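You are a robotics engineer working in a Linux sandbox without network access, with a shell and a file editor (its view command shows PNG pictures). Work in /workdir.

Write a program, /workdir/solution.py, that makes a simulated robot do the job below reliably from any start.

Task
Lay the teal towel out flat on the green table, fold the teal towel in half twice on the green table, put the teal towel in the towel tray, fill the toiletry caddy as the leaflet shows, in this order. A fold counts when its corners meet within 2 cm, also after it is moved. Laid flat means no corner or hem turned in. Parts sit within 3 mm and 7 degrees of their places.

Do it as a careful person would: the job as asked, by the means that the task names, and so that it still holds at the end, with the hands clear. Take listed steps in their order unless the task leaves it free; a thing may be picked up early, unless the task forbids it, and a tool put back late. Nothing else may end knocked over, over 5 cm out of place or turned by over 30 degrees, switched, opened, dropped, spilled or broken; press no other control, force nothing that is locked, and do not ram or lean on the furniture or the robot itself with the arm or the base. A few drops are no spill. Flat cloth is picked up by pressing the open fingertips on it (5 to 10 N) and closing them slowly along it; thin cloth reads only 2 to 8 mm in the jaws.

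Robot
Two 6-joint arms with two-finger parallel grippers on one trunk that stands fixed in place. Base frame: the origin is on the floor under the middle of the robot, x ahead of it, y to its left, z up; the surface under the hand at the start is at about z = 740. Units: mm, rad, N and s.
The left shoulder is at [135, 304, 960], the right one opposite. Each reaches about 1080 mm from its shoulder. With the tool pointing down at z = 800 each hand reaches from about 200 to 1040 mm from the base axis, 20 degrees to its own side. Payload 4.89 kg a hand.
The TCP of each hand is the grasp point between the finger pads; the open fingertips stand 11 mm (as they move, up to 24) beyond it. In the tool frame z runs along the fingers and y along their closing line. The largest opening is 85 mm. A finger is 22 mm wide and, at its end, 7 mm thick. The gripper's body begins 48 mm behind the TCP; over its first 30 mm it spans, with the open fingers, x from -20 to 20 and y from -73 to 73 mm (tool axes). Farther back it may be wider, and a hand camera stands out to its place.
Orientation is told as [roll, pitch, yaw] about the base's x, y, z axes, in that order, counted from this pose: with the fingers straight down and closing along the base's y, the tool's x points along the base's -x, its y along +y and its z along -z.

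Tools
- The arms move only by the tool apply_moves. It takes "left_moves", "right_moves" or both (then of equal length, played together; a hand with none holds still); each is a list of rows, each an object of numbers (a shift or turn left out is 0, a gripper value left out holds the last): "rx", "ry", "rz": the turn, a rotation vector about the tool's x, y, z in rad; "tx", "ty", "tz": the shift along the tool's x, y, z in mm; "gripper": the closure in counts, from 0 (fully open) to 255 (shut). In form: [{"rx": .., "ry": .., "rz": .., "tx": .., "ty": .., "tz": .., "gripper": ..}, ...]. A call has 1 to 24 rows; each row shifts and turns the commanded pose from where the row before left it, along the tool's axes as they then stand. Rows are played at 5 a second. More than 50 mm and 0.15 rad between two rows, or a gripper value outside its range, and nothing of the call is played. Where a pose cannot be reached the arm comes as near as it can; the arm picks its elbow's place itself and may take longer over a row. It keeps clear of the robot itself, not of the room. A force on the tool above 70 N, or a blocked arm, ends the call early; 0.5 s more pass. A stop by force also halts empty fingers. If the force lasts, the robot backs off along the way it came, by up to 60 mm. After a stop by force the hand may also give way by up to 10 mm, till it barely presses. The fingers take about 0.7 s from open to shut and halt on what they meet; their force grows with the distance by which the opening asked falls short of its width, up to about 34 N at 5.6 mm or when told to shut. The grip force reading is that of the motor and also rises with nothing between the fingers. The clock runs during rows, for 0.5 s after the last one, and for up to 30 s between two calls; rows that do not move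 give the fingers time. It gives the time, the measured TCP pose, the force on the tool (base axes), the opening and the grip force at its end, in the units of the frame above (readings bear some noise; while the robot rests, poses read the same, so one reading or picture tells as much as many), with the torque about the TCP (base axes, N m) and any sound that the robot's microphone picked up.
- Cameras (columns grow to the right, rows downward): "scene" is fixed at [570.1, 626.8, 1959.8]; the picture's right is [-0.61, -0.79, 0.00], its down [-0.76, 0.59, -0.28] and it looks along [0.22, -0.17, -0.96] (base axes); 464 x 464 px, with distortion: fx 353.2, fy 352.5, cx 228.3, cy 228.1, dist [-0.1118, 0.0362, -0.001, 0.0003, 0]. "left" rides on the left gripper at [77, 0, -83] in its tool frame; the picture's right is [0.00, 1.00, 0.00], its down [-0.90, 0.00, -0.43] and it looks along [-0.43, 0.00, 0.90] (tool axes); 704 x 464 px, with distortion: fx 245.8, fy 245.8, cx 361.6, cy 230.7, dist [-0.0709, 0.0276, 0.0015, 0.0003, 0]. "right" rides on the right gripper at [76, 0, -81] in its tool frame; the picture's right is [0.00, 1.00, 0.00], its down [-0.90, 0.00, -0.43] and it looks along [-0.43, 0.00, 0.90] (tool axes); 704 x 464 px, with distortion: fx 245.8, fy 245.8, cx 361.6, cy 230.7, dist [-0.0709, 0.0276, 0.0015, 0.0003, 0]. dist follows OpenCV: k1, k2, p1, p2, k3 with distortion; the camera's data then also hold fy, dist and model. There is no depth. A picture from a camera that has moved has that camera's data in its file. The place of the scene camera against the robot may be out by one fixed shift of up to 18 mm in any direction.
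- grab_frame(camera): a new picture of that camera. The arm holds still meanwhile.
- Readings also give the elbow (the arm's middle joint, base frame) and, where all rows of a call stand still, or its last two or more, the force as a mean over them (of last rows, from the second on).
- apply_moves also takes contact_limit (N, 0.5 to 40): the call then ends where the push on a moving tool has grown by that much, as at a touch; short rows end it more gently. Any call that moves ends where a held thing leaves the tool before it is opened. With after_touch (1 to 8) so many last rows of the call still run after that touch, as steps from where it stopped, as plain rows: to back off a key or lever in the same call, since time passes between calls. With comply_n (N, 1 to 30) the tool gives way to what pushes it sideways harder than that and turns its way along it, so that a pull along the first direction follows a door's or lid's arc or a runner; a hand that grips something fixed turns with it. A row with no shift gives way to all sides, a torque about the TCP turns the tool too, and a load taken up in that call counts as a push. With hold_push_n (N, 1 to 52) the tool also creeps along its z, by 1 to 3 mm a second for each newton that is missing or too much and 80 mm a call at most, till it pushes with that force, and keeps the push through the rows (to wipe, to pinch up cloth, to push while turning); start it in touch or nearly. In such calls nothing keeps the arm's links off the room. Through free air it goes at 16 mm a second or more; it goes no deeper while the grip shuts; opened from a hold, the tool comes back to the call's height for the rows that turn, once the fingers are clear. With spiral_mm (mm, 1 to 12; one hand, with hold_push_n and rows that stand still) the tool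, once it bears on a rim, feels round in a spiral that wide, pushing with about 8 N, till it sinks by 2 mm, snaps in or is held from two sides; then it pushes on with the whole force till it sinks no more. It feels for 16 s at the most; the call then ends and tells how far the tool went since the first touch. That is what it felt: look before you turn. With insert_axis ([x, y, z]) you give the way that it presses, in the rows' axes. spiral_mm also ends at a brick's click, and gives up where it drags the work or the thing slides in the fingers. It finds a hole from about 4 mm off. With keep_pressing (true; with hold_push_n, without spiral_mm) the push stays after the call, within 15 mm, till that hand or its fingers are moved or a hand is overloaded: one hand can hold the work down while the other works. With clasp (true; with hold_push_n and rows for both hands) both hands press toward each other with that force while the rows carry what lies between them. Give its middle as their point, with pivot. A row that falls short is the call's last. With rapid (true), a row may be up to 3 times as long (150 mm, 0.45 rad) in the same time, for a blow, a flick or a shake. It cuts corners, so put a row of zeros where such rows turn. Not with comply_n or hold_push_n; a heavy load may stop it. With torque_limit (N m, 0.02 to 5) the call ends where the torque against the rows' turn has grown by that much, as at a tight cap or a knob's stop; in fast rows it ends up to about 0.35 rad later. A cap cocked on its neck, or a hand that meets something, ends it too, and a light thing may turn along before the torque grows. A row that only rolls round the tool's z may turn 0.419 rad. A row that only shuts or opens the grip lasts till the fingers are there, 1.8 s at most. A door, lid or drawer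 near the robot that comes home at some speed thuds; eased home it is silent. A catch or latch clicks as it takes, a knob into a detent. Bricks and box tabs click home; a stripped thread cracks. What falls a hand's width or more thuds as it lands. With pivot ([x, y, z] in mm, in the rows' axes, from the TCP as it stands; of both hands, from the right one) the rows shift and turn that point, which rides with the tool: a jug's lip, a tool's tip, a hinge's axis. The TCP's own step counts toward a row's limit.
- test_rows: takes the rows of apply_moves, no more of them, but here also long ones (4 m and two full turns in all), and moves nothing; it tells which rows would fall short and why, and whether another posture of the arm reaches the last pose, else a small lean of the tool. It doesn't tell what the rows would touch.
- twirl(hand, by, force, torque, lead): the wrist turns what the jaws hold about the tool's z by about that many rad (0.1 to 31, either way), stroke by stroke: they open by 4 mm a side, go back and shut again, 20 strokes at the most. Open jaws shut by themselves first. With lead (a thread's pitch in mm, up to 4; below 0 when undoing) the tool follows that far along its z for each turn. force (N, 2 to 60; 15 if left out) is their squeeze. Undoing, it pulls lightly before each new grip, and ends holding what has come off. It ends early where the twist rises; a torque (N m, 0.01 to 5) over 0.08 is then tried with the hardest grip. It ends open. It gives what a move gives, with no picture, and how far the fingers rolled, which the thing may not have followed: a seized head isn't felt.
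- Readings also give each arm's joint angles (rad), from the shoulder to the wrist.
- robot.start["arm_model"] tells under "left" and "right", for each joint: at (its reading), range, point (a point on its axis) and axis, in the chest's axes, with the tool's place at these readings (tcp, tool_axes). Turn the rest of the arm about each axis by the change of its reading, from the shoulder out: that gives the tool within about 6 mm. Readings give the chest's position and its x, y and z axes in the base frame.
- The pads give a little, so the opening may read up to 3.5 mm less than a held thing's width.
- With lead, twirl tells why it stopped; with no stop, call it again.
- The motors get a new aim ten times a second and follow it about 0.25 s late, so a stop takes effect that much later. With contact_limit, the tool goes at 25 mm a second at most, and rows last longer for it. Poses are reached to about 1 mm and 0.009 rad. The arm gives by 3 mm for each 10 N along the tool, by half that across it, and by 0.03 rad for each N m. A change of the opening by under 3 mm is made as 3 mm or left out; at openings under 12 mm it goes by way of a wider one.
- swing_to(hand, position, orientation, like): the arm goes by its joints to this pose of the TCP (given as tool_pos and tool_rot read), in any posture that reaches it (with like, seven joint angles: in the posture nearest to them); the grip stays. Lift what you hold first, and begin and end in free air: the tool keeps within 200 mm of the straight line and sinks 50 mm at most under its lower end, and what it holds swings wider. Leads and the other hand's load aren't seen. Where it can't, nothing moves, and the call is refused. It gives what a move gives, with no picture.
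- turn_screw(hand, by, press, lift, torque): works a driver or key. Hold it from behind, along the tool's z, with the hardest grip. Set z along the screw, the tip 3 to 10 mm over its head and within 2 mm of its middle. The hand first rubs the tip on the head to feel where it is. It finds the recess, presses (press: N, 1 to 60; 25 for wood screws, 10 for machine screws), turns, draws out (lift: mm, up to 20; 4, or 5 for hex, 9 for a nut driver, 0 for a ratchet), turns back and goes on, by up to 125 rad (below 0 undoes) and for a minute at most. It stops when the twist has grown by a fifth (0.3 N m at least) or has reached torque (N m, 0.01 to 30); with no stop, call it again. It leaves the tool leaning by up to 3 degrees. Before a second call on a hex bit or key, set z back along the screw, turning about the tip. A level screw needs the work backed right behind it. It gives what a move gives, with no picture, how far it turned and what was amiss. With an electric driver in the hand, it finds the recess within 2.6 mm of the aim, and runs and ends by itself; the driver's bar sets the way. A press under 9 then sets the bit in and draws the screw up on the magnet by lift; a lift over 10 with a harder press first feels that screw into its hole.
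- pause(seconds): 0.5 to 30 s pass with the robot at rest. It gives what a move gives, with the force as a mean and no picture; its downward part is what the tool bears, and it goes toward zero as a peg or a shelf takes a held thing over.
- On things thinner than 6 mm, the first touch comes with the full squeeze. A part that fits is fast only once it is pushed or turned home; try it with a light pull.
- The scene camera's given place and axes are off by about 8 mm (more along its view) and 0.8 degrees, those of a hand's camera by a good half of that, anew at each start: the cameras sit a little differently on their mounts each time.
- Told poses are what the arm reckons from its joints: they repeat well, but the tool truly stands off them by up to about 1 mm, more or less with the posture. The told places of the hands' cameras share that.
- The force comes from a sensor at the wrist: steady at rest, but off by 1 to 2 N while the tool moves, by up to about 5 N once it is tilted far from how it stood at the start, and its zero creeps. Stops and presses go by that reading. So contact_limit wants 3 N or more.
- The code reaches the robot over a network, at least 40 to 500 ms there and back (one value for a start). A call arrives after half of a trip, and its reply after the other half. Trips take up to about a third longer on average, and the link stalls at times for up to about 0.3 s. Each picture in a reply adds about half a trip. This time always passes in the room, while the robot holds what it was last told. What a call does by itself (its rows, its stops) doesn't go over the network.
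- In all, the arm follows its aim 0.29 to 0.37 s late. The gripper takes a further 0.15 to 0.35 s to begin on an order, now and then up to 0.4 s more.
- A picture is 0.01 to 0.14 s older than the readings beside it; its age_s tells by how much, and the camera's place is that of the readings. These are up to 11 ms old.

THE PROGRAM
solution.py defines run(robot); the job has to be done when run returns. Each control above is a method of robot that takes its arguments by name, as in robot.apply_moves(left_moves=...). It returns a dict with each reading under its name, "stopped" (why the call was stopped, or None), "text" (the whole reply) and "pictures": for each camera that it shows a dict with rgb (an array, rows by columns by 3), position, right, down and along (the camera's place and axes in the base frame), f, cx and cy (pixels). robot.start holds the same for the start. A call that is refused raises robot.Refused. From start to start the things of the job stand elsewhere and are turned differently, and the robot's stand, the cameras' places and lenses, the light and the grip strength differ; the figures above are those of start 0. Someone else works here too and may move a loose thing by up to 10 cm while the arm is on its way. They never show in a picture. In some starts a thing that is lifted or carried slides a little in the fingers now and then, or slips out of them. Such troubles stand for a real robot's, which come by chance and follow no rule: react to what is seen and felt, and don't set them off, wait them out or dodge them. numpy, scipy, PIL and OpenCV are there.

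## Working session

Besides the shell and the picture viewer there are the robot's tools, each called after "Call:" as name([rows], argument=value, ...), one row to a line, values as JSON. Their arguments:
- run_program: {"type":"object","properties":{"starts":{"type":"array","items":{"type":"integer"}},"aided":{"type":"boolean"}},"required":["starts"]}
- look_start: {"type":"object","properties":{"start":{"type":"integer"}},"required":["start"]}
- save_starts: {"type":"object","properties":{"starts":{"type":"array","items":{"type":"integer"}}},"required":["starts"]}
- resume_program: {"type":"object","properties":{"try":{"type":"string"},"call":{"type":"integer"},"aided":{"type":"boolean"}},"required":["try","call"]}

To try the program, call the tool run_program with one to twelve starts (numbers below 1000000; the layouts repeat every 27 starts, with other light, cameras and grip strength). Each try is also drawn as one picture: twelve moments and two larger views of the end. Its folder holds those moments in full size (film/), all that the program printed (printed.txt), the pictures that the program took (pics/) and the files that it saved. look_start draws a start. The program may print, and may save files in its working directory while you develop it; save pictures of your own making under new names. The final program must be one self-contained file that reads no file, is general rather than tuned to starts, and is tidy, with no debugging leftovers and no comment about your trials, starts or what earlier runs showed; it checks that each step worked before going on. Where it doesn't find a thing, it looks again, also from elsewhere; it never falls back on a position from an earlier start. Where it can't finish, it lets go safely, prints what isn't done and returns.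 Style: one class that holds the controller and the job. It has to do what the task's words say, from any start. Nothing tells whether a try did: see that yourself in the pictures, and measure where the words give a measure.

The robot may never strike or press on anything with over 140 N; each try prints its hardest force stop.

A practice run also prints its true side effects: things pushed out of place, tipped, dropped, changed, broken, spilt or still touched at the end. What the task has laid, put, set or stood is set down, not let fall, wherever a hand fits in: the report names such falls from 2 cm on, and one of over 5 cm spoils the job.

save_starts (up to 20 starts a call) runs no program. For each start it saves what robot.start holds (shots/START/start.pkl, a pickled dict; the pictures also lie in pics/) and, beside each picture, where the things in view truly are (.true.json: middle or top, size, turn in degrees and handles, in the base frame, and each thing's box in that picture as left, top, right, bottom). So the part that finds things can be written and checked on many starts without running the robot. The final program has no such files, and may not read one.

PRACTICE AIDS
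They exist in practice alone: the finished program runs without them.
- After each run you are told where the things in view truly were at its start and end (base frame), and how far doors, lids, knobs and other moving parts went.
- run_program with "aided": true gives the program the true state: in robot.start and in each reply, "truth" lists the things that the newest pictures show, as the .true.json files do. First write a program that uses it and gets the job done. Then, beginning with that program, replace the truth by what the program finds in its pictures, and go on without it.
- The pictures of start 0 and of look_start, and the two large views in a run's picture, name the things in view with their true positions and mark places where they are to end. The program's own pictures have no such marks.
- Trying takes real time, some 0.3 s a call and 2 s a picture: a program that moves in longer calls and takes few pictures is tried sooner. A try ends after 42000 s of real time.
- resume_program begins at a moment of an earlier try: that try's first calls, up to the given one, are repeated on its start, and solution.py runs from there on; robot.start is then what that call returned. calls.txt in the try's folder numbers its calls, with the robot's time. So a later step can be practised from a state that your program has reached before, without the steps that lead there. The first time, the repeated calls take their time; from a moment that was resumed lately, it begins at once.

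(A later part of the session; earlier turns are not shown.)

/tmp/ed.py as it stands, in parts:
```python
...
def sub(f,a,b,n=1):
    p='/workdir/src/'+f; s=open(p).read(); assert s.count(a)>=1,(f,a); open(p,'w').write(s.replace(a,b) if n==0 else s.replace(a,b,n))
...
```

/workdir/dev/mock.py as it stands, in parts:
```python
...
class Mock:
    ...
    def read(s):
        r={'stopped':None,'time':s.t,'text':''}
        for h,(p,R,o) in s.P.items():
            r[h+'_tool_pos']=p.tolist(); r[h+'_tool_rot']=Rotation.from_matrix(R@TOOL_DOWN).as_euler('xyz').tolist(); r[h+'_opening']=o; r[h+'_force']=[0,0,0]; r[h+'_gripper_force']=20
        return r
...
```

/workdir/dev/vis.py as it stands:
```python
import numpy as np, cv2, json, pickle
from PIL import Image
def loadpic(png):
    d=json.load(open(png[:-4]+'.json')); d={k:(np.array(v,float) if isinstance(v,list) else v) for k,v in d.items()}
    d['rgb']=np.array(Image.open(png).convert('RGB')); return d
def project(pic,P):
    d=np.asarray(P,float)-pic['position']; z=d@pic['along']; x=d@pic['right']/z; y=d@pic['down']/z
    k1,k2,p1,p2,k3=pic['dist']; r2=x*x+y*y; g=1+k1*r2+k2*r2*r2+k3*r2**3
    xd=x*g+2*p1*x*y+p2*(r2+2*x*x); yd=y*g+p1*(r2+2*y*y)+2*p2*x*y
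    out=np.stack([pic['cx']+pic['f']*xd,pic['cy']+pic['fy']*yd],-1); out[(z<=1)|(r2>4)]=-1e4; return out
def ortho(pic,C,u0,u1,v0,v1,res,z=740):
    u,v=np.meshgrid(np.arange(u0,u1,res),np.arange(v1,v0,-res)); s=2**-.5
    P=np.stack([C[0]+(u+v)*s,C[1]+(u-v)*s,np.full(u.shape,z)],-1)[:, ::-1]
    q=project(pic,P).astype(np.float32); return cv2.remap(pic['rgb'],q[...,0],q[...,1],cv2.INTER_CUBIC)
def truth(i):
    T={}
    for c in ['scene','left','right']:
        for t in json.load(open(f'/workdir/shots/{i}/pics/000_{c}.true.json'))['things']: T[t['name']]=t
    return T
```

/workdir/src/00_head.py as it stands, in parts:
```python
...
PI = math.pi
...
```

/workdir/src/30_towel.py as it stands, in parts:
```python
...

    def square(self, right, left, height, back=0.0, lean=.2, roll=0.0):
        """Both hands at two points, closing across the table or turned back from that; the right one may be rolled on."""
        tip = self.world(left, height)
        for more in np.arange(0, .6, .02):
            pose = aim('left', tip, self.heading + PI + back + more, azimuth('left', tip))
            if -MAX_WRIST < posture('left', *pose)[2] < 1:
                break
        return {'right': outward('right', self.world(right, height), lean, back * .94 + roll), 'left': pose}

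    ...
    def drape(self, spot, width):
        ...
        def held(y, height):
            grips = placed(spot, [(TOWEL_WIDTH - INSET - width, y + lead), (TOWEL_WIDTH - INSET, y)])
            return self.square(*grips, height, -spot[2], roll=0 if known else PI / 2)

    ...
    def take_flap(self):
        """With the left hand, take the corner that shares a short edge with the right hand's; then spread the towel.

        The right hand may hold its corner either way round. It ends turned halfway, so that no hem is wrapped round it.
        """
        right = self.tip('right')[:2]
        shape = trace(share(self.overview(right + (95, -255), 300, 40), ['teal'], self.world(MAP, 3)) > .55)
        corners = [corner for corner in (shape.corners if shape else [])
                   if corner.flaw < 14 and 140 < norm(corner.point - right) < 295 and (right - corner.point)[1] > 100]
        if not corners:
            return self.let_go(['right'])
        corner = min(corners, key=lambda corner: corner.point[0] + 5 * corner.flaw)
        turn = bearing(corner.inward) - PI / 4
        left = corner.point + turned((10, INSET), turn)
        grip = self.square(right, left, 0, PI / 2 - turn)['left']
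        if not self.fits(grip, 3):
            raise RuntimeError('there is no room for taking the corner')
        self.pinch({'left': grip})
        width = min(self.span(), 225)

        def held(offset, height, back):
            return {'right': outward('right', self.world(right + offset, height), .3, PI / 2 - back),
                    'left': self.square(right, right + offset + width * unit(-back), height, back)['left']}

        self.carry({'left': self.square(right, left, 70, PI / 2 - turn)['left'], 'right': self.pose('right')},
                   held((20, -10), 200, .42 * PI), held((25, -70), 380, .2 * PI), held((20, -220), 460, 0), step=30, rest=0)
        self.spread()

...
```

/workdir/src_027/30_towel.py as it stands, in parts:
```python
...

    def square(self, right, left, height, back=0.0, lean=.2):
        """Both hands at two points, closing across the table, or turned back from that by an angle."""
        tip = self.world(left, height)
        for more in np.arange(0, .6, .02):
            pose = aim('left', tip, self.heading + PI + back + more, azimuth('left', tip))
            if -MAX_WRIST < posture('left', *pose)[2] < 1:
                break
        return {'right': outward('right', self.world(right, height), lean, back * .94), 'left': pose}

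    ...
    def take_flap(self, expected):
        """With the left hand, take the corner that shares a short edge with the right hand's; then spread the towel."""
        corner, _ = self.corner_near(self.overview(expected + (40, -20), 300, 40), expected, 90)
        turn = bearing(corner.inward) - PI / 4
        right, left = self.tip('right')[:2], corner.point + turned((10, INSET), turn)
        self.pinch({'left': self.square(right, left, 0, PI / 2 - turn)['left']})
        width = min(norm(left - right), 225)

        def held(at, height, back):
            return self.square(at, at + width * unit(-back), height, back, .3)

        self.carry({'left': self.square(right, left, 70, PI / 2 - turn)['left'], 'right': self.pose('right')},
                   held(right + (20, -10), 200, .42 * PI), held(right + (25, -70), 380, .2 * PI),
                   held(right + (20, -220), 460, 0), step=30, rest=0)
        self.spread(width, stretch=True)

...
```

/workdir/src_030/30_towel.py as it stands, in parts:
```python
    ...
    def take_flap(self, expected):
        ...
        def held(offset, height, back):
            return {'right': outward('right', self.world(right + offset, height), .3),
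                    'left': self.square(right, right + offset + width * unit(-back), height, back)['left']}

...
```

```bash
cd /workdir && cat src/20_see.py src/40_caddy.py
```

```text
    # ------------------------------------------------------------ looking

    def world(self, uv, height=0.0):
        """Base-frame points from table coordinates and a height over the table."""
        return raised(self.origin + turned(np.multiply(uv, (1, -1)), self.heading), self.table_z + np.asarray(height))

    def on_table(self, points):
        return turned(np.asarray(points)[..., :2] - self.origin, -self.heading) * (1, -1)

    def look(self, camera='left', load=None):
        picture = self.robot.grab_frame(camera=camera)['pictures'][camera]
        told = picture['position'], np.array([picture['right'], picture['down'], picture['along']])
        view = remounted(dict(picture, told=told), self.mount[camera])
        view['hidden'] = self.gripper_mask(camera, view, load)
        rgb = cv2.GaussianBlur(picture['rgb'].astype(np.float32), (0, 0), .7)
        tint = np.log(rgb + 6) @ np.float32([[1, 0, 0], [-1, -1, 1], [0, 1, 0]])
        tint -= self.table_tint(camera, view, tint)
        view['label'] = np.argmin([norm((tint - np.float32(colour)) * np.float32([1, 1, .22])) for colour in PALETTE.values()], 0)
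        tint[view['hidden']] = rgb[view['hidden']] = np.nan
        view['tint'] = tint
        view['contrast'] = rgb @ np.float32([[1, .3, 1, 0], [0, .3, -1, -1], [-.5, .3, 0, 1]])
        return view

    def table_tint(self, camera, view, tint):
        """The commonest greenish tint at the table's height, from the camera's widest view so far."""
        seen = sample(view, tint, raised(grid((900, 200), 1100, 30), self.table_z)).reshape(-1, 3)
        seen = seen[(seen[:, 0] + seen[:, 1] < -.07) & (np.abs(seen[:, 0] - seen[:, 1]) < .4) & (seen[:, 2] > 4.6)]
        alike = norm(seen[:, None, :2] - seen[:, :2]) < .035
        if len(seen) and alike.sum(1).max() > self.tints[camera][0]:
            self.tints[camera] = alike.sum(1).max(), np.median(seen[alike[alike.sum(1).argmax()]], 0)
        return self.tints[camera][1]

    def gripper_mask(self, camera, view, load):
        """The pixels of a hand's camera that its own fingers and palm hide, and a part that it holds."""
        mask = np.zeros(view['rgb'].shape[:2], np.uint8)
        if camera in HANDS:
            position, axes = self.pose(camera)
            margin = 2 if self.mount[camera].any() else 8
            inner, tip = self.opening(camera) / 2, fingertip(self.opening(camera))
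            finger = np.array([(inner - margin, tip + margin), (inner + 10 + margin, tip + margin),
                               (inner - margin, tip - 45), (inner + 40 + margin, tip - 46), (85, -62), (25, -62)])
            bodies = [[(x, y, z) for y, z in profile for x in (-12 - margin, 14 + margin)]
                      for profile in (finger, finger * (-1, 1), [(-45, -46), (45, -46), (-45, -62), (45, -62)])]
            if load:
                rim = outline([norm(load.foot or load.top) + 6])[0]
                bodies.append(np.vstack([raised(rim, tip - load.hold + depth) for depth in (-4, load.height + 4)]))
            for body in bodies:
                pixels = project(view, position + body @ axes.T)
                cv2.fillConvexPoly(mask, cv2.convexHull(pixels[pixels[:, 0] > -5e3].astype(np.int32)), 1)
        return mask > 0

    def look_at(self, target, span, turn, lean=0.0, hand='left'):
        """A picture from a hand a span away from a target; turn is the wrist's, lean is away from the camera."""
        yaw = azimuth(hand, target) + (.2 if hand == 'left' else -.2) + turn
        axes = attitude(yaw, -lean * unit(yaw + PI * (abs(turn) < 2)))
        position = target - axes @ (np.array([-.2, 0, .98]) * span + (77, 0, -83))
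        self.move({hand: (position, axes)}, opening=85, rest=2)
        return self.look(hand)

    def find_table(self):
        """Set table coordinates from the scene camera."""
        for _ in range(3):
            for hand in HANDS:
                self.park(hand)
            view = self.look('scene')
            cells = grid((900, 200), 1100, 5)
            tint = sample(view, view['tint'], raised(cells, self.table_z))
            top = largest(ndimage.binary_opening((norm(tint[..., :2]) < .06) & (np.abs(tint[..., 2]) < .6), iterations=2))
            if not top.any():
                continue
            centre, sides, degrees = cv2.minAreaRect(cells[top].astype(np.float32))
            if min(sides) > 500:
                inward = math.radians(degrees + 90 * (sides[0] > sides[1]))
                inward += PI * (unit(inward) @ centre < 0)
                self.heading = wrap(inward + PI / 2)
                self.origin = centre - unit(inward) * min(sides) / 2
                return view
        raise RuntimeError('the table was not found')

    def table_patch(self, view, side):
        """The middle of the wooden thing that stands on one side of the table's near half (+1: toward u)."""
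        cells = grid((side * 330, 310), 300, 5)
        wooden = share([view], ('board', 'wood', 'dark wood', 'orange'), self.world(cells, 10)) > .5
        labels, count = ndimage.label(ndimage.binary_opening(ndimage.binary_closing(wooden, iterations=2), iterations=4))
        if not count:
            return np.array([side * 330.0, 210.0])
        return cells[labels == np.bincount(labels[labels > 0]).argmax()].mean(0)

    # ------------------------------------------------------------ the caddy's place, and the camera's

    def caddy_outline(self):
        """Edges of the caddy's top that are in the open, with normals that point onto the wood."""
        points, normals = outline(CADDY_SIZE, 48)
        edges = [(points, -normals)]
        for part in PARTS:
            if part.foot and part not in self.seated:
                points, normals = outline(np.add(part.foot, POCKET_PLAY))
                edges.append((points + part.place, normals))
        return tuple(np.vstack(column) for column in zip(*edges))

    def search_caddy(self, view):
        """The caddy's rough x, y, z, yaw in one view, wherever and however it stands."""
        top = self.table_z + BOARD_HEIGHT + CADDY_HEIGHT
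        cells = grid(view['position'][:2], 360, 2)
        slopes = np.gradient(sample(view, view['contrast'], raised(cells, top))[..., 0])[::-1]
        slopes = [cv2.GaussianBlur(np.nan_to_num(slope / (np.hypot(*slopes) + 4)), (0, 0), 1) for slope in slopes]
        points, normals = self.caddy_outline()
        best = -1, None
        for yaw in np.arange(-PI, PI, PI / 60):
            columns, rows = np.round(turned(points, yaw) / 2).astype(int).T + 60
            score = 0
            for slope, weights in zip(slopes, turned(normals, yaw).T):
                kernel = np.zeros((121, 121), np.float32)
                np.add.at(kernel, (rows, columns), weights / len(points))
                score = score + cv2.filter2D(slope, -1, kernel, borderType=cv2.BORDER_CONSTANT)
            if score.max() > best[0]:
                best = score.max(), np.r_[cells.reshape(-1, 2)[score.argmax()], top, yaw]
        return best[1]

    def calibrate(self, hand):
        """Look at the caddy from several sides, and fit its place together with the hand camera's mount error."""
        model = flat_model(*self.caddy_outline())
        for offset in ((0, 60), (0, 160), (-120, 60), (0, -40)):
            view = self.look_at(self.world(self.board + offset), 330, PI / 2, hand=hand)
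            caddy, agreement = fit_outline([view], model, self.search_caddy(view), (9, 9, 9, .1), (5, 3, 2), rising=True)
            if agreement < .5:
                continue
            views = [view] + [self.look_at(caddy[:3], 210, turn, lean, hand)
                              for turn, lean in ((2.5, 0), (.5, 0), (.5, .5), (-1.3, .5), (-1.7, 0))]
            fitted, agreement = fit_outline(views, model, np.r_[caddy, np.zeros(6)], (9, 9, 9, .1, 9, 9, 9, .02, .02, .02),
                                            (9, 9, 5, 3, 2, 1.5), rising=True, mount=True)
            if agreement > .6:
                self.caddy, self.mount[hand] = fitted[:4], fitted[4:]
                self.table_z = self.caddy[2] - CADDY_HEIGHT - BOARD_HEIGHT
                return
        raise RuntimeError('the caddy was not found')

    def track_caddy(self, views):
        """Update the caddy's place from views of it; False if it is not to be seen."""
        model = flat_model(*self.caddy_outline())
        for search in (False, True):
            guess = self.search_caddy(views[-1]) if search else self.caddy.copy()
            guess[2] = self.table_z + BOARD_HEIGHT + CADDY_HEIGHT
            fitted, agreement = fit_outline(views, model, guess, (5, 5, .005, .05), (3, 2, 1.2), rising=True)
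            if agreement > .4:
                self.caddy = fitted
                return True
        return False

    # ------------------------------------------------------------ finding toiletries

    def find_part(self, views, part, centre, half, in_caddy=False):
        """A loose part's top as x, y, z, yaw and whether it lies on its side; None if it is not in the views."""
        pitch = 2.0 if half > 60 else 1.0
        cells = grid(centre, half, pitch)
        free = (self.on_table(cells)[..., 1] > 0) & (self.on_table(cells)[..., 1] < 520)
        for other in self.seated:
            free &= norm(cells - self.place_of(other)) > other.top[0] / 2 + 8
        over_caddy = outside(turned(cells - self.caddy[:2], -self.caddy[3]), CADDY_SIZE) < 0
        bases = [(self.table_z + BOARD_HEIGHT, ~over_caddy), (self.table_z, ~over_caddy)]
        bases += [(self.caddy[2], over_caddy), (self.caddy[2] - POCKET_DEPTH, over_caddy)] * in_caddy
        shapes = [(part.height, part.top, False)] + [(BOTTLE_WIDTH / 2, (BOTTLE_BODY, BOTTLE_WIDTH), True)] * (part in BOTTLES)
        best = .15, None
        for (base, region), (height, size, lying) in itertools.product(bases, shapes):
            score, yaws = match(self.part_area(views, part, raised(cells, base + height), lying), size, pitch)
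            score *= free & region
            for _ in range(2):
                cell = np.unravel_index(score.argmax(), score.shape)
                if score[cell] < best[0]:
                    break
                guess = np.r_[cells[cell], base + height, yaws[cell]]
                fitted, agreement = fit_outline(views, flat_model(*outline(size)), guess, (4, 4, .15, .1), (pitch + .7, 1.5, 1),
                                                far_side=not lying)
                merit = score[cell] * agreement / (1 + ((fitted[2] - guess[2]) / 4) ** 2)
                if agreement > .4 and merit > best[0]:
                    best = merit, (np.r_[fitted[:2], guess[2], fitted[3]], lying)
                score[norm(cells - cells[cell]) < 25] = 0
        return best[1]

    @staticmethod
    def part_area(views, part, points, lying):
        """How much a level grid of points looks like the top of a part."""
        pitch = points[0, 1, 0] - points[0, 0, 0]
        if part in BOTTLES and not lying:
            shoulder = cv2.GaussianBlur(share(views, [part.colour], points - 20 * UP), (0, 0), 10 / pitch)
            return share(views, ['white'], points) * np.minimum(5 * shoulder, 1)
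        area = share(views, [part.colour], points)
        if lying or part.colour == 'terracotta':
            area = cv2.morphologyEx(area, cv2.MORPH_CLOSE, cv2.getStructuringElement(cv2.MORPH_ELLIPSE, (int(36 / pitch) | 1,) * 2))
        return area

    def place_of(self, part):
        return self.caddy[:2] + turned(part.place, self.caddy[3])

    def survey(self, attempt=0):
        """Look over the board from three sides and note where the loose parts are; later attempts look wider."""
        self.rise()
        views = [self.look_at(self.world(self.board + np.multiply(offset, 1 + attempt / 2)), 320, turn)
                 for offset, turn in (((0, -50), -1.2), ((0, 0), .3), ((-60, 20), 1.9), ((110, 0), 1.0))[:3 + (attempt > 0)]]
        self.track_caddy(views)
        self.last_seen = {}
        for part in PARTS:
            found = part not in self.seated and self.find_part(views, part, self.world(self.board)[:2], 330 + 50 * attempt, attempt > 1)
            if found:
                self.last_seen[part] = found

    def rise(self, height=150):
        climb = self.table_z + height - self.pose('left')[0][2]
        if climb > 0:
            self.shift(['left'], climb * UP, rest=0)

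    def circle(self, xy, count, height=150):
        """Pictures with the upright, open hand over one point, at evenly spread turns of the wrist."""
        self.rise(height)
        position = raised(xy, self.table_z + height)
        first = math.copysign(PI - PI / count, posture('left', *self.pose('left'))[2])
        views = []
        for turn in np.linspace(first, -first, count):
            self.go(position, attitude(posture('left', position, TOOL_DOWN)[1] + turn), opening=85, rest=2)
            views.append(self.look())
        return views

    def inspect(self, part):
        """Find a part and look at it from all round; gives its pose, whether it lies, and the views."""
        for attempt in range(5):
            if part not in self.last_seen:
                self.survey(attempt)
            if part not in self.last_seen:
                continue
            pose, _ = self.last_seen.pop(part)
            views = self.circle(pose[:2], 4 if part in BOTTLES else 3)
            found = self.find_part(views, part, pose[:2], 50, attempt > 1)
            if found:
                self.last_seen[part] = found
                if norm(found[0][:2] - pose[:2]) < 15:
                    return (*found, views)
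        raise RuntimeError(f'the {part.name} was not found')

    @staticmethod
    def label_facing(part, pose, views):
        """The bearing of the pale label on a standing bottle."""
        around = np.radians(np.arange(360))
        heights = pose[2] - part.height + np.r_[24:42:2, 12:18:2, 48:54:2]
        surface = raised(np.tile(pose[:2] + BOTTLE_WIDTH / 2 * unit(around), (len(heights), 1, 1)), heights[:, None])
        pale, weights = [], []
        for view in views:
            tint = sample(view, view['tint'], surface)[..., :2]
            pale.append(norm(tint[:9].mean(0) - tint[9:].mean(0)))
            weights.append(np.maximum(np.cos(around - bearing(view['position'] - pose[:3])) - .45, 1e-3) ** 2 * np.isfinite(pale[-1]))
        pale = (np.nan_to_num(pale) * weights).sum(0) / (np.sum(weights, 0) + 1e-9)
        beyond = np.abs(wrap(around[:, None] - around)) - LABEL_HALF_ANGLE
        return around[(-np.sign(beyond) * (np.exp(-(beyond / .15) ** 2) + .1) @ pale).argmax()]

    # ------------------------------------------------------------ handling toiletries

    def gap_to_others(self, part, points, height):
        """The least gap between points and the things other than a part that reach over a height."""
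        gaps = [outside(turned(points - at[:2], -at[3]), (90, 30) if lying else other.foot or other.top).min()
                for other, (at, lying) in self.last_seen.items() if other is not part and at[2] + 15 * lying > height]
        gaps += [norm(points - self.place_of(other)).min() - other.top[0] / 2 for other in self.seated]
        if self.caddy[2] > height:
            gaps.append(outside(turned(points - self.caddy[:2], -self.caddy[3]), CADDY_SIZE).min())
        return min(gaps + [200])

    def free_place(self, part):
        """A clear place on the near part of the table, to stand a part on."""
        places = [(u, v) for u in range(-140, 0, 20) for v in (100, 150)]
        return self.world(max(places, key=lambda place: min(
            self.room(np.array(place)), self.gap_to_others(part, self.world([place])[:, :2], 0), 100) - place[1] / 10))[:2]

    def choose_yaws(self, part, pose, facing):
        """The room for the fingers, the tool's yaw for taking a part, and its yaw against the caddy for setting it down."""
        fingers = np.array([(x, y * (part.top[0] / 2 + 15)) for x in (-11, 0, 11) for y in (-1, 1)])
        plans = []
        for pick in (pose[3] + np.array([PI / 2, -PI / 2]) if len(part.top) == 2 else np.arange(0, 2 * PI, PI / 12)):
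            room = min(self.gap_to_others(part, pose[:2] + turned(fingers, pick), pose[2] - part.hold - 3), 12)
            if facing is None:
                puts = [PI / 2, -PI / 2] + [PI / 2 - .3, PI / 2 + .3] * (len(part.top) == 1)
            else:
                puts = [pick - facing - PI / 2]
            for put in puts:
                if self.can_turn_to(pose[:2], pick) and self.can_turn_to(self.place_of(part), self.caddy[3] + put):
                    plans.append((room - abs(wrap(put - PI / 2)) - .2 * abs(wrap(self.caddy[3] + put - pick)), room, pick, put))
        return max(plans)[1:]

    def settle(self, point, axes, drop):
        """Bring the point that lies a drop below the TCP to a place, as nearly as the arm can."""
        for _ in range(3):
            self.go(point - drop * axes[:, 2], axes, step=20, rest=2)
            position, now = self.pose('left')
            if norm((point - position - drop * now[:, 2])[:2]) < .35:
                break

    def take(self, part, pose, yaw):
        """Grip a standing part by its top; False if it has moved meanwhile or is not held."""
        axes, width = attitude(yaw), part.top[0]
        self.go(raised(pose[:2], self.pose('left')[0][2]), axes, opening=width + 14, rest=0)
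        self.settle(pose[:3] + 14 * UP, axes, fingertip(width))
        again, agreement = fit_outline([self.look()], flat_model(*outline(part.top)), pose, (4, 4, .1, .1), (2, 1.2), far_side=True)
        if agreement < .35 or norm(again[:2] - pose[:2]) > 2.5:
            return False
        if not self.shift(['left'], -(14 + part.hold) * UP, step=5, contact_limit=6):
            return False
        self.set_fingers(['left'], width - 5)
        return self.holds(width)

    def holds(self, width):
        return width - 4 < self.opening('left') < width + 3 and self.reading['left_gripper_force'] > 5

    def release(self, width):
        self.set_fingers(['left'], min(width + 9, 85))
        self.shift(['left'], -22 * self.pose('left')[1][:, 2], step=8, rest=0)

    def seat(self, part, axes, drop, offset):
        """Lower a held part into its place; True if it went all the way.

        Feeling round shakes the caddy, so it is kept for a part that a straight push does not bring in.
        """
        floor = self.caddy[2] - POCKET_DEPTH + part.seat

        def short():
            return self.pose('left')[0][2] - drop - floor > 3

        self.settle(raised(self.place_of(part), floor + 16) - offset * axes[:, 0], axes, drop)
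        self.shift(['left'], -18 * UP, step=2, contact_limit=4)
        for search in ({}, {'spiral_mm': 3}):
            if short() and self.holds(part.top[0]):
                self.play({'left': [{}] * 5}, hold_push_n=8, **search)
        return not short()

    def nudge(self, part, pose):
        """Slide a low part to where the fingers have more room beside it, without pushing it off the board."""
        rim = pose[:2] + turned(outline(part.top)[0], pose[3])
        on_board = pose[2] > self.table_z + part.height + BOARD_HEIGHT / 2

        def merit(offset):
            gaps = [self.gap_to_others(part, rim + way * offset, 0) for way in (.3, .6, 1)]
            overhang = on_board * max(self.room(self.on_table(rim + offset)).max(), 0)
            return 3 * min(*gaps, 0) + min(gaps[-1], 25) + self.choose_yaws(part, pose + np.r_[offset, 0, 0], None)[0] - 3 * overhang

        offset = max((length * unit(way) for length in (25, 40) for way in np.arange(0, 2 * PI, PI / 12)), key=merit)
        self.slide(self.on_table(pose), self.on_table(pose[:2] + offset) - self.on_table(pose), 8)
        self.last_seen[part] = pose + np.r_[offset, 0, 0], False

    def put_in(self, part, attempt):
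        """One try at moving a part to its place in the caddy; what does not go in is stood on the table."""
        pose, lying, views = self.inspect(part)
        if lying:
            return self.stand_up(part, pose, views)
        room, pick, put = self.choose_yaws(part, pose, self.label_facing(part, pose, views) if part in BOTTLES else None)
        if part.height < 25 and (room < 1.5 and attempt % 3 < 2 or attempt == 4):
            return self.nudge(part, pose)
        width = part.top[0]
        del self.last_seen[part]
        if not self.take(part, pose, pick):
            return self.release(width + 7)
        position = self.pose('left')[0]
        drop, offset = position[2] - pose[2] + part.height, (pose[:3] - position) @ attitude(pick)[:, 0]
        height = self.table_z + 106 + drop
        self.go(raised(pose[:2], height), attitude(pick), step=25, rest=0)
        for aside in ((0, 0), (0, -30)):
            if not self.holds(width):
                break
            self.go(raised(self.place_of(part) + turned(aside, self.caddy[3]), height), attitude(self.caddy[3] + put), step=30, rest=2)
            if self.track_caddy([self.look(load=part)]) and self.holds(width):
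                self.go(raised(self.place_of(part), height), attitude(self.caddy[3] + put), rest=0)
                if self.seat(part, attitude(self.caddy[3] + put), drop, offset):
                    self.seated.add(part)
                    return self.release(width)
                self.rise(height - self.table_z)
        if self.holds(width):
            place = self.free_place(part)
            self.set_down(place, self.pose('left')[1], drop * UP)
            self.last_seen[part] = np.r_[place, self.table_z + part.height, pose[3]], False
        self.release(width + 7)

    def set_down(self, xy, axes, over_foot):
        """Stand the held part on the table; over_foot leads from its foot to the TCP."""
        position = raised(xy, self.table_z) + over_foot
        self.move({'left': (position + 110 * UP, axes)}, {'left': (position + 14 * UP, axes)}, step=25)
        self.shift(['left'], -20 * UP, step=2, contact_limit=3.5)

    def stand_up(self, part, pose, views):
        """Take a lying bottle across its body and stand it on the table, the hand level and beyond the table's edge."""
        del self.last_seen[part]
        ends = [grid(pose[:2] + side * (BOTTLE_BODY / 2 + 8) * unit(pose[3]), 5, 1) for side in (1, -1)]
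        cap = pose[3] + PI * np.argmax([share(views, ['white'], raised(end, pose[2] + 5)).mean() for end in ends])
        cap += next(aside for aside in (0, .1, -.1, .2, -.2, .3, -.3) if self.can_turn_to(pose[:2], cap + aside + PI))
        axes = attitude(cap + PI, -.15 * unit(cap))
        middle = pose[:3] + raised(8 * unit(cap), 0)
        self.go(middle - 110 * axes[:, 2], axes, opening=56, rest=0)
        self.go(middle - 50 * axes[:, 2], axes)
        if self.go(middle - 14 * axes[:, 2], axes, step=5, contact_limit=6):
            self.set_fingers(['left'], BOTTLE_WIDTH - 5)
            self.rise(170)
        if not self.holds(BOTTLE_WIDTH):
            return self.release(47)
        place, toward = self.free_place(part), self.heading - PI / 2
        self.go(raised(place, self.table_z + 170), attitude(toward + PI), step=30, rest=0)
        axes = attitude(toward + PI, (PI / 2 - .15) * unit(toward))
        self.set_down(place, axes, (BOTTLE_BODY / 2 + 8) * UP - 14 * axes[:, 2])
        self.release(47)
        self.move({'left': (raised(place - 60 * unit(toward), self.table_z + 130), axes)},
                  {'left': (raised(place, self.table_z + 170), attitude(toward + PI))}, step=25, rest=0)
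        self.last_seen[part] = np.r_[place, self.table_z + part.height, 0], False

    # ------------------------------------------------------------ the caddy's part of the job

    def find_seated(self, part, views):
        """The x, y, z, yaw of a part's top if it is to be seen in its place, else None."""
        expected = np.r_[self.place_of(part), self.caddy[2] - POCKET_DEPTH + part.seat + part.height, self.caddy[3]]
        fitted, agreement = fit_outline(views, flat_model(*outline(part.top)), expected, (4, 4, 1, .1), (2, 1.2), far_side=True)
        if agreement < .3 or norm(fitted[:2] - expected[:2]) > 4 or abs(fitted[2] - expected[2]) > 5:
            return None
        return np.r_[fitted[:2], expected[2], fitted[3]]

    def face_label(self, part):
        """Look at a seated bottle's label and turn the bottle till it faces the caddy's front."""
        for _ in range(4):
            views = self.circle(self.place_of(part), 4)
            self.track_caddy(views)
            pose = self.find_seated(part, views)
            askew = 0 if pose is None else wrap(self.caddy[3] - PI / 2 - self.label_facing(part, pose, views))
            if abs(askew) < .06:
                return
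            askew = np.clip(askew, -.8, .8)
            yaw = self.caddy[3] + PI / 2
            yaw += PI * (not all(self.can_turn_to(pose[:2], yaw + turn) for turn in np.linspace(-askew, askew, 5) / 2))
            if self.take(part, pose, yaw - askew / 2):
                self.go(self.pose('left')[0] + 2 * UP, attitude(yaw + askew / 2), rest=2)
                self.shift(['left'], -2 * UP)
            self.release(part.top[0])

    def misplaced(self):
        """The parts that are not to be seen in their places; the pot is judged by its lid, the dish by its soap."""
        views = self.circle(self.caddy[:2], 4, 190)
        self.track_caddy(views)
        return {part for part in self.seated if self.find_seated(part, views) is None
                and not any(other.place == part.place and other.seat > part.seat for other in self.seated)}

    def do_caddy(self):
        """Put the parts in, in the leaflet's order, till all are seen in their places."""
        self.park('right')
        self.survey()
        for _ in range(3):
            for part in (part for part in PARTS if part not in self.seated):
                for attempt in range(8):
                    if part not in self.seated:
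                        self.put_in(part, attempt)
                if part not in self.seated:
                    raise RuntimeError(f'the {part.name} did not go into its place')
                if part in BOTTLES:
                    self.face_label(part)
            self.seated -= self.misplaced()
            if len(self.seated) == len(PARTS):
                return
        raise RuntimeError('not all toiletries are in their places')

    # ------------------------------------------------------------ the whole job

    def get_bearings(self):
        self.board = self.table_patch(self.find_table(), -1)
        self.calibrate('right')
        self.park('right')
        self.calibrate('left')
        self.find_edge()
        self.survey()

    def clear_away(self):
        """Set down what the hands still hold and take them back."""
        if self.heading is not None and any(map(self.has_cloth, HANDS)):
            self.put_down()
        elif self.reading['left_gripper_force'] > 5 and self.opening('left') < 62:
            self.shift(['left'], (self.table_z - self.pose('left')[0][2]) * UP, step=5, contact_limit=4)
            self.release(self.opening('left'))
        for hand in HANDS:
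            self.park(hand)

    def work(self):
        steps = [('finding the table and the caddy', self.get_bearings),
                 ('laying out, folding and putting away the towel', self.do_towel),
                 ('filling the caddy', self.do_caddy)]
        try:
            while steps:
                steps[0][1]()
                steps.pop(0)
        except (RuntimeError, ValueError, self.robot.Refused) as failure:
            print(f'Stopped: {failure}. Not done:', '; '.join(name for name, _ in steps))
        self.clear_away()
```

```bash
cd /workdir && cat dev/build.sh dev/mk.py dev/tail1.py dev/tail2.py dev/r4.py; cat dev/lg.sh; ls runs | tail -20
```

```text
#!/bin/bash
cd /workdir; cat src/[0-8]*.py dev/tail1.py dev/tail2.py dev/$1.py > solution.py; python3 -m py_compile solution.py; python3 -m pyflakes solution.py 2>/dev/null
import sys,pickle
# usage: mk.py LIMIT start:variant ...   0 towel only, 1 forced redo after fold 2, 2 forced redo after stow, 3 with caddy
key=lambda n: round(sum(pickle.load(open(f'/workdir/shots/{n}/start.pkl','rb'))['left_tool_pos']),1)
var={key(a.split(':')[0]):int(a.split(':')[1]) for a in sys.argv[2:]}
open('/workdir/dev/r4.py','w').write(f'''def run(robot):
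    k=DevT(Spy(robot)); v=next((v for c,v in {var}.items() if abs(sum(robot.start['left_tool_pos'])-c)<.4),0); k.forced=2*(v in(1,2)); k.late=v==2; k.limit={sys.argv[1]}; k.setup()
    try:
        k.do_towel(); print('RESULT towel done t%d'%k.robot.time)
        if v==3: k.do_caddy()
    except RuntimeError as e: print('FAILED',e)
    k.clear_away()
''')


# ======================= dev harness
import builtins
def print(*a):
    with open('log.txt','a') as f: builtins.print(*a,file=f)
    if str(a[0]).startswith(('RESULT','FAILED','Trying')): builtins.print(*a)
np.set_printoptions(precision=1,suppress=True,linewidth=200)
NAMES=dict(zip([p.name for p in PARTS],['shampoo bottle','conditioner bottle','shower gel bottle','body lotion bottle','lip balm tin','cotton bud pot','soap dish','pot lid','lavender soap']))
class Spy:
    def __init__(s,r): s.r=r; s.start=r.start; s.truth={t['name']:t for t in r.start.get('truth') or []}; s.Refused=r.Refused; s.n=0; s.pics=0; s.was={}; s.watch=True; s.hard=''; s.time=0
    def __getattr__(s,name):
        def call(**kw):
            r=getattr(s.r,name)(**kw); s.n+=1; s.time=r.get('time',s.time)
            for t in r.get('truth') or []:
                s.truth[t['name']]=t
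                if s.watch and t['name']!='teal towel' and ('centre' in t or 'top' in t):
                    t=dict(t,centre=t.get('centre',t.get('top')))
                    o=s.was.setdefault(t['name'],t)
                    if norm(np.subtract(t['centre'],o['centre']))>3: print('RESULT MOVED #%d'%s.n,t['name'],np.subtract(t['centre'],o['centre']).round().tolist()); s.was[t['name']]=t
            if 'left_tool_pos' in r:
                extra=[l for l in r['text'].split('chest axes')[-1].split('\n')[1:] if l and 'changed by as much' not in l and 'stops so far' not in l]
                extra+=[l for l in r['text'].split('\n') if 'out of reach' in l]
                hard=[l for l in extra if 'hardest press' in l]; extra=[l for l in extra if 'hardest press' not in l]
                if hard and hard[0]!=s.hard: s.hard=hard[0]; print('RESULT #%d'%s.n,hard[0])
                if extra or (r['stopped'] and not kw.get('contact_limit')): print('    #%d'%s.n,str(r['stopped'])[:70],'|',' | '.join(extra)[:260])
            return r
        return call
_fit=fit_outline; LASTFIT=[None]
def fit_outline(*a,**k):
    r=_fit(*a,**k); LASTFIT[0]=r; return r
class Dev(Housekeeper):
    def T(s,n): return s.robot.truth.get(NAMES.get(n,n))
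    def say(s,*a): print('#%d t%d'%(s.robot.n,s.robot.time),*a)
    def inspect(s,part):
        r=super().inspect(part); t=s.T(part.name)
        s.say('inspect',part.name,r[0],'lying' if r[1] else '', (np.r_[r[0][:2]-t['centre'][:2],r[0][2]-t['foot_top_z'][1]],t['yaw'],t['tilt']) if t else ''); return r
    def take(s,part,pose,yaw):
        r=super().take(part,pose,yaw); s.say(' take',r,'check',LASTFIT[0][0][:2]-pose[:2],'%.2f'%LASTFIT[0][1],'at',s.pose('left')[0]-pose[:3],'open',s.opening('left'),s.reading['left_gripper_force']); return r
    def settle(s,point,axes,drop):
        n=s.robot.n; super().settle(point,axes,drop); p,R=s.pose('left'); s.say('  settle',s.robot.n-n,point-p-drop*R[:,2])
    def track_caddy(s,views):
        old=s.caddy.copy(); r=super().track_caddy(views); s.say('  caddy',r,'%.2f'%LASTFIT[0][1],(s.caddy-old)*[1,1,1,57.3]); return r
    def seat(s,part,axes,drop,offset):
        r=super().seat(part,axes,drop,offset); p,R=s.pose('left')
        s.say(' seat',r,'foot over caddy top %.1f'%(p[2]-drop-s.caddy[2]),'xy',(p+drop*R[:,2])[:2]-s.place_of(part),'F',s.reading['left_force'],'open',s.opening('left')); return r
    def report(s):
        c=s.T('toiletry caddy')
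        if not c: return
        a=math.radians(c['yaw']); print('caddy',c['centre'],c['yaw'],c['tilt'])
        for p in PARTS:
            t=s.T(p.name); print('  %-15s'%p.name,turned(np.subtract(t['centre'][:2],c['centre'][:2]),-a)-p.place,t['foot_top_z'],'yaw',wrap(t['yaw']-c['yaw'],360),'tilt',t['tilt'])
def fmt(a): return '('+','.join('%d'%round(x) for x in np.ravel(a))+')'
class DevT(Dev):
    def tw(s,tag):
        t=s.T('teal towel')
        if not t: return s.say(tag)
        K=np.array(t['own_corners']); Q=np.c_[s.on_table(K),K[:,2]-740]
        s.say(tag,' '.join(fmt(q) for q in Q),'open',t['lies_open'],'top',int(t['top_z']-740))
        return Q
    def see_towel(s,*a,**k):
        if s.robot.time>s.limit and a[2]==1: raise RuntimeError('time')
        r=super().see_towel(*a,**k); s.save(); s.tw('SEE'); print('      area %.3f'%(r.area/295/410),'box',fmt(np.sort(cv2.minAreaRect(r.line.astype(np.float32))[1])),'room %d'%s.room(r.line).min(),' '.join(fmt(c.point)+'f%.0f'%c.flaw for c in r.corners)); return r
    def corner_near(s,views,point,*a):
        try: r=super().corner_near(views,point,*a)
        finally: s.tw('NEAR '+fmt(point))
        print('      found',r[0].point,'f%.0f'%r[0].flaw); return r
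    def pinch(s,poses,*a,**k):
        try: super().pinch(poses,*a,**k)
        finally: s.say('pinch',*[h[0]+fmt(s.tip(h))+' o%.1f'%s.opening(h) for h in poses],'|',*['x%d l%.2f'%(wrap(math.degrees(s.heading-bearing(p[1][:,0])),360),norm(p[1][:2,2])) for p in poses.values()])
    def carry(s,*st,**k):
        try: super().carry(*st,**k)
        finally:
            e={h:s.pose(h)[0]-st[-1][h][0] for h in st[-1]}
            s.tw(' carry '+' '.join(h[0]+fmt(s.tip(h))+(' OFF'+fmt(e[h]) if norm(e[h])>6 else '')+(' F%d'%norm(s.reading[h+'_force']) if norm(s.reading[h+'_force'])>6 else '') for h in st[0])+' |')
    def find_tail(s,*a):
        r=super().find_tail(*a); K=np.array(s.T('teal towel')['own_corners']); K=K[K[:,2].argmin()]
        s.tw('tailseen '+('None' if r is None else fmt(np.r_[s.on_table(r),r[2]-740])+' err'+fmt(np.r_[s.on_table(r)-s.on_table(K),r[2]-K[2]]))+' |'); return r
    def take_tail(s,*a):
        super().take_tail(*a); K=np.array(s.T('teal towel')['own_corners']); d=lambda h:np.sort(norm(np.c_[s.on_table(K),K[:,2]-740]-s.tip(h)))
        s.say('tail r%s o%.1f'%(fmt(s.tip('right')),s.opening('right')),'R to corners',fmt(d('right')),'L',fmt(d('left')))
    def take_stack(s,*a):
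        super().take_stack(*a); s.gap('lifted D%d'%a[1],2)
    def do_caddy(s):
        s.robot.watch=False; super().do_caddy()
    def calibrate(s,h):
        super().calibrate(h); s.say('cal',h,s.caddy*[1,1,1,57.3],s.mount[h]*[1,1,1,57.3,57.3,57.3],'%.2f'%LASTFIT[0][1])
    def save(s):
        import pickle,zlib
        open('state.bin','wb').write(zlib.compress(pickle.dumps({k:({PARTS.index(p):x for p,x in v.items()} if k=='last_seen' else v) for k,v in s.__dict__.items() if k in('mount','tints','table_z','origin','heading','board','caddy','last_seen')})))
    def load(s,blob):
        import pickle,zlib,base64
        s.__dict__.update(pickle.loads(zlib.decompress(base64.b64decode(blob)))); s.last_seen={PARTS[i]:x for i,x in s.last_seen.items()}
    def slide(s,*a):
        s.tw(' preslide'); super().slide(*a); s.tw(' slid')
    def lower_edge(s,*a):
        r=super().lower_edge(*a); s.say('  lower',r*[1,1,57.3]); return r
    def take_side(s,*a):
        r=super().take_side(*a); s.tw(' side inset %.0f l%s o%.1f'%(0,fmt(s.tip('left')),s.opening('left'))); return r
    def label_facing(s,part,pose,views):
        r=super().label_facing(part,pose,views); t=s.T(part.name); s.say('  label err',t and '%.0f'%wrap(math.degrees(r)+90-t['yaw'],360)); return r
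    def misplaced(s):
        r=super().misplaced(); print('RESULT misplaced',[p.name for p in r],'t%d'%s.robot.time); s.report(); return r
    def let_go(s,*a):
        super().let_go(*a); s.tw(' letgo')
    def flat_spot(s):
        r=super().flat_spot(); s.say('  flatspot',r*[1,1,57.3]); return r
    def fold_spot(s):
        r=super().fold_spot(); s.say('  foldspot',r*[1,1,57.3]); return r
    def find_tray(s):
        r=super().find_tray(); t=s.T('towel tray inside'); s.say('tray',r if r is None else r*[1,1,57.3],t and (s.on_table(np.array(t['top'])),wrap(math.degrees(s.heading)-t['yaw'],180))); return r
    def gap(s,tag,pairs):
        Q=s.tw(tag)
        if Q is None: return
        if pairs==1:
            m=min(([(0,1),(3,2)],[(0,3),(1,2)]),key=lambda m:sum(norm(Q[i,:2]-Q[j,:2]) for i,j in m))
            out=sorted((Q[i,0],(Q[i]-Q[j])[:2]*np.sign(Q[i,2]-Q[j,2])) for i,j in m)
            print('RESULT',tag,'top-bottom',[o[1].round() .tolist() for o in out])
        else:
            Q=Q[Q[:,2].argsort()]; print('RESULT',tag,'max %.0f'%max(norm(a[:2]-b[:2]) for a in Q for b in Q),' '.join(fmt(q-Q[0]) for q in Q[1:]))
    def drape(s,*a):
        h=super().drape(*a); s.say('  drape',{n:np.round(c.cell_contents,1).tolist() for n,c in zip(h.__code__.co_freevars,h.__closure__) if n in('lead','width','roll')}); return h
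    def is_flat(s,shape):
        r=super().is_flat(shape)
        if r: print('RESULT flat t%d'%s.robot.time)
        return r
    forced=0; late=False; limit=1e9
    def is_folded(s,shape,folds,slack):
        r=super().is_folded(shape,folds,slack); s.gap('fold%d%s %s box%s t%d'%(folds,'T'*int(slack>15),r,fmt(np.sort(cv2.minAreaRect(shape.line.astype(np.float32))[1])),s.robot.time),folds)
        if folds==2 and s.forced and (slack>15)==s.late:
            s.forced-=1; r=False
        return r
    def tauten(s,*a):
        b=s.span(); r=super().tauten(*a); s.tw(' tauten %.0f -> %.0f'%(b,r)); return r
    def nudge(s,part,pose):
        print('RESULT nudge',part.name); super().nudge(part,pose); s.say(' nudged by',s.last_seen[part][0]-pose)
    def face_label(s,part):
        n=s.robot.n; s.say('face',part.name); super().face_label(part)
        t,c=s.T(part.name),s.T('toiletry caddy')
        print(('RESULT ' if s.robot.n-n>12 else '')+'faced',part.name,s.robot.n-n,'yaw',wrap(t['yaw']-c['yaw'],360))
    def setup(k):
        k.get_bearings()
        t=k.T('green table'); k.say('table',k.on_table(np.array(t['top'])),'%.2f'%math.degrees(k.heading),'z %.1f'%k.table_z)
        k.say('parts',len(k.last_seen))
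def run(robot):
    k=DevT(Spy(robot)); v=next((v for c,v in {2059.0: 0, 2103.2: 0, 2081.0: 1, 1858.9: 0, 1995.2: 0, 2044.1: 1, 1973.3: 0, 2067.0: 2, 2121.0: 0, 1961.3: 0, 2145.9: 0, 1857.7: 0}.items() if abs(sum(robot.start['left_tool_pos'])-c)<.4),0); k.forced=2*(v in(1,2)); k.late=v==2; k.limit=750; k.setup()
    try:
        k.do_towel(); print('RESULT towel done t%d'%k.robot.time)
        if v==3: k.do_caddy()
    except RuntimeError as e: print('FAILED',e)
    k.clear_away()
#!/bin/bash
grep -v "caddy\|force on the tool\|flatspot\|hardest\|stops so far" /workdir/runs/$1/log.txt | sed 's/ open [0-9.]*//; s/ top [0-9]*//; s/^\(#[0-9]*\) t[0-9]* /\1 /' | cut -c1-${2:-130}
042_start7
042_start9
043_start0
043_start1
043_start12
043_start13
043_start15
043_start16
043_start22
043_start26
043_start3
043_start9
044_start0
044_start1
044_start12
044_start13
044_start16
044_start22
044_start3
044_start9
```

```bash
cd /workdir && cat > /tmp/e1.py <<'E'
exec(open('/tmp/ed.py').read())
f='30_towel.py'
sub(f,'''back=0.0, lean=.2, roll=0.0):
        """Both hands at two points, closing across the table or turned back from that; the right one may be rolled on."""''','''back=0.0, lean=.2):
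        """Both hands at two points, closing across the table or turned back from that."""''')
sub(f,"back * .94 + roll)","back * .94)")
sub(f,", roll=0 if known else PI / 2)",")")
sub(f,'''then spread the towel.

        The right hand may hold its corner either way round. It ends turned halfway, so that no hem is wrapped round it.
        """''','''then spread the towel."""''')
sub(f,"height), .3, PI / 2 - back),","height), .3),")
E
python3 /tmp/e1.py; ls shots | tr '\n' ' '; python3 dev/mk.py 900 0:0 1:0 3:0 4:0 5:3 9:0 12:0 14:0 15:0 16:0 20:0 22:0 && bash dev/build.sh r4 && timeout 550 python3 dev/mock.py 0 1 3 15 2>&1 | tail -30
```

```text
0 1 10 11 12 13 14 15 16 17 18 19 2 20 21 22 23 24 25 26 27 28 29 3 30 31 32 33 34 35 36 37 38 39 4 40 5 54 55 56 57 58 59 6 7 8 9 
```

```bash
cd /workdir && cat dev/mock.py; nproc
```

```text
import sys,os; sys.path.insert(0,'/workdir'); sys.path.insert(0,'/workdir/dev'); os.chdir('/tmp')
import solution as S
from solution import *
import builtins; print=builtins.print
from vis import truth
import inspect as I
class Mock:
    Refused=Exception
    def __init__(s):
        s.P={'left':[np.array([450.,510,1090]),TOOL_DOWN.copy(),85],'right':[np.array([440.,-420,1070]),attitude(1.5),85]}; s.t=0; s.start=s.read(); s.seen=set()
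    def read(s):
        r={'stopped':None,'time':s.t,'text':''}
        for h,(p,R,o) in s.P.items():
            r[h+'_tool_pos']=p.tolist(); r[h+'_tool_rot']=Rotation.from_matrix(R@TOOL_DOWN).as_euler('xyz').tolist(); r[h+'_opening']=o; r[h+'_force']=[0,0,0]; r[h+'_gripper_force']=20
        return r
    def apply_moves(s,**k):
        for h in HANDS:
            for row in k.get(h+'_moves',[]):
                p,R,o=s.P[h]; t=np.array([row.get(a,0) for a in('tx','ty','tz')]); r=np.array([row.get(a,0) for a in('rx','ry','rz')])
                assert norm(t)<=50*(3 if k.get('rapid') else 1) and norm(r)<=.15,(t,r)
                p=p+R@t; R=R@Rotation.from_rotvec(r).as_matrix()
                if k.get('contact_limit') and p[2]+24*R[2,2]<742 and abs(R[2,2])>.7: p=p+(0,0,742-p[2]-24*R[2,2])
                if 'gripper' in row: assert 0<=row['gripper']<=255; o=max(85-row['gripper']/3,8)
                s.P[h]=[p,R,o]; st,_,w=posture(h,p,R)
                if st>817 or abs(w)>2.97 or st<160:
                    f=[(x.function,x.lineno) for x in I.stack() if x.filename.endswith('solution.py') and x.function not in('call','play','move','carry','go','shift')][:2]
                    if (h,str(f)) not in s.seen: s.seen.add((h,str(f))); print('   reach',h,int(st),round(w,2),f,K.on_table(p).round(),int(p[2]-740))
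        s.t+=.2*max(len(v) for a,v in k.items() if a.endswith('moves'))+.8
        return s.read()
def rect(u,v,a,b): return trace(outside(MAP-(u+a/2,v+b/2),(a,b))<0)
for i in map(int,sys.argv[1:]):
    T=truth(i); K=k=getattr(S,'X',DevT)(Spy(Mock())); k.robot.truth=T; k.heading=PI/4; k.origin=np.array(T['green table']['top'][:2])-421*unit(-PI/4)
    def box(t,size): return outside(turned(k.world(MAP)[...,:2]-t.get('top',t.get('centre'))[:2],-math.radians(t['yaw'])),size)<0
    taken=box(T['towel tray inside'],(240,300))|box(T['toiletries board'],(220,345))|box(T['toiletry caddy'],(200,122))|(MAP[...,1]>550)
    k.clearance=MAP_PITCH*(ndimage.distance_transform_edt(~taken)-ndimage.distance_transform_edt(taken)); c=T['toiletry caddy']; k.caddy=np.r_[c['centre'][:2],769,math.radians(c['yaw'])]
    k.last_seen={p:(np.r_[T[n]['centre'][:2],T[n]['foot_top_z'][1],math.radians(T[n]['yaw'])],False) for p,n in zip(PARTS,NAMES.values())}
    k.look=lambda c='left':None
    fs=k.flat_spot(); fo=k.fold_spot(); print(i,'flat',fs*[1,1,57.3],'fold',fo*[1,1,57.3])
    k.look=lambda c='left',load=None:{'position':k.pose(c)[0]+k.pose(c)[1]@(77,0,-83),'tint':None}
    S.share=lambda v,c,p:(norm(p[...,:2]-p[0,len(p[0])//2,:2])<15).astype(float)
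    real_trace=S.trace
    def fake_trace(m):
        if I.stack()[1].function!='take_flap': return real_trace(m)
        return Shape(None,[Corner(k.tip('right')[:2]+(60,-265),unit(1.0),3)],1)
    S.trace=fake_trace
    for h in ('right','left'):
        c=T['toiletry caddy']; k.look_at(k.world((-330,270)),330,PI/2,hand=h)
        for turn,lean in ((2.5,0),(.5,0),(.5,.5),(-1.3,.5),(-1.7,0)): k.look_at(np.r_[c['centre'][:2],769],210,turn,lean,h)
        k.park(h)
    def near(views,point,within,layers=1):
        if within==30: s=rect(point[0],point[1]-203,295,203); return k.rectangle(s)[1],s
        s=rect(point[0]-200,point[1],200,100); return k.rectangle(s)[2],s
    k.corner_near=near
    t=T['towel tray inside']; k.find_tray=lambda:np.r_[k.overview(np.array((300,210)),380) and k.on_table(np.array(t['top'])),math.radians(wrap(45-t['yaw'],180))]
    def srect(sp,a,b): return trace(outside(turned(MAP-placed(sp,(a/2,b/2)),-sp[2]),(a,b))<0)
    k.overview(np.array((-20,230)))
    S.sample=lambda v,t,c:np.zeros(c.shape); S.lowest_tips=lambda m,p:[p[len(p)//2,len(p)//2]-(0,0,60)]
    k.open_out(rect(-80,125,200,150),0); k.withdraw(); k.overview(np.array((-20,230)))
    s=srect(fs,295,410); e=k.free_end(s); k.spread(k.take_end(*e)); k.withdraw(); k.overview(np.array((-20,230)))
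    print('   lane',k.lane_edge(100),k.lane_edge(215),'room',k.room(s.line).min().round(),k.room(srect(fo,295,205).line).min().round()); assert k.is_flat(s); k.is_folded(s,2,6+10*np.True_); k.is_folded(s,1,6)
    b=k.fold_across(e); k.withdraw(); k.overview(b,330)
    b=k.fold_along(srect(fo,295,205)); k.withdraw(); k.overview(b,260)
    k.overview(k.put_in_tray(rect(b[0]-102,b[1]-74,205,147)),300)
    k.pinch({'left':outward('left',k.world((0,200)))}); k.go(*outward('left',k.world((-80,200),640))); k.put_down()
    c=T['toiletry caddy']; k.caddy=np.r_[c['centre'][:2],769,math.radians(c['yaw'])]; k.holds=lambda w:True
    k.park('right'); k.circle(k.world((-480,150))[:2],4)
    for a in np.arange(0,6.28,.8):
        k.last_seen[PARTS[0]]=0; k.stand_up(PARTS[0],np.r_[k.world((-485,45),15),a],[])
    print('   time',int(k.robot.time)); S.trace=real_trace
2
```

```bash
cd /workdir && tail -8 solution.py | cut -c1-300; timeout 550 python3 dev/mock.py 0 1 3 15 2>&1 | tail -40
```

```text
        k.say('parts',len(k.last_seen))
def run(robot):
    k=DevT(Spy(robot)); v=next((v for c,v in {2059.0: 0, 2103.2: 0, 1857.7: 0, 1931.8: 0, 1984.6: 3, 1858.9: 0, 1995.2: 0, 1900.7: 0, 1973.3: 0, 2067.0: 0, 1826.3: 0, 1961.3: 0}.items() if abs(sum(robot.start['left_tool_pos'])-c)<.4),0); k.forced=2*(v in(1,2)); k.late=v==2; k.limit=900; k.setup()
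    try:
        k.do_towel(); print('RESULT towel done t%d'%k.robot.time)
        if v==3: k.do_caddy()
    except RuntimeError as e: print('FAILED',e)
    k.clear_away()
0 flat [-197.   46.    0.] fold [-191.   14.    0.]
   lane -197.0 -197.0 room 24.0 30.0
RESULT flat t192
RESULT fold2T False box(294,408) t192 max 281 (135,59,1) (175,-113,4) (-62,37,7)
RESULT fold1 False box(294,408) t192 top-bottom [[-62.0, 37.0], [40.0, -172.0]]
RESULT lifted D138 max 281 (135,59,1) (175,-113,4) (-62,37,7)
   time 673
1 flat [-209.   46.    0.] fold [-209.   14.    0.]
   lane -197.0 -197.0 room 12.0 12.0
RESULT flat t193
RESULT fold2T False box(294,408) t193 max 256 (136,58,1) (-62,37,8) (153,-101,35)
RESULT fold1 False box(294,408) t193 top-bottom [[-62.0, 37.0], [18.0, -159.0]]
RESULT lifted D148 max 256 (136,58,1) (-62,37,8) (153,-101,35)
   time 677
3 flat [-209.   28.    0.] fold [-206.   14.    0.]
   lane -209.0 -209.0 room 24.0 27.0
RESULT flat t193
RESULT fold2T False box(294,408) t193 max 281 (136,58,1) (176,-114,4) (-62,36,7)
RESULT fold1 False box(294,408) t193 top-bottom [[-62.0, 36.0], [40.0, -172.0]]
RESULT lifted D140 max 281 (136,58,1) (176,-114,4) (-62,36,7)
   time 672
15 flat [-176.   28.    0.] fold [-200.   14.    0.]
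   lane -203.0 -203.0 room 10.0 27.0
RESULT flat t194
RESULT fold2T False box(294,408) t194 max 281 (136,58,1) (176,-114,4) (-62,36,7)
RESULT fold1 False box(294,408) t194 top-bottom [[-62.0, 36.0], [40.0, -172.0]]
RESULT lifted D144 max 281 (136,58,1) (176,-114,4) (-62,36,7)
   time 674
```

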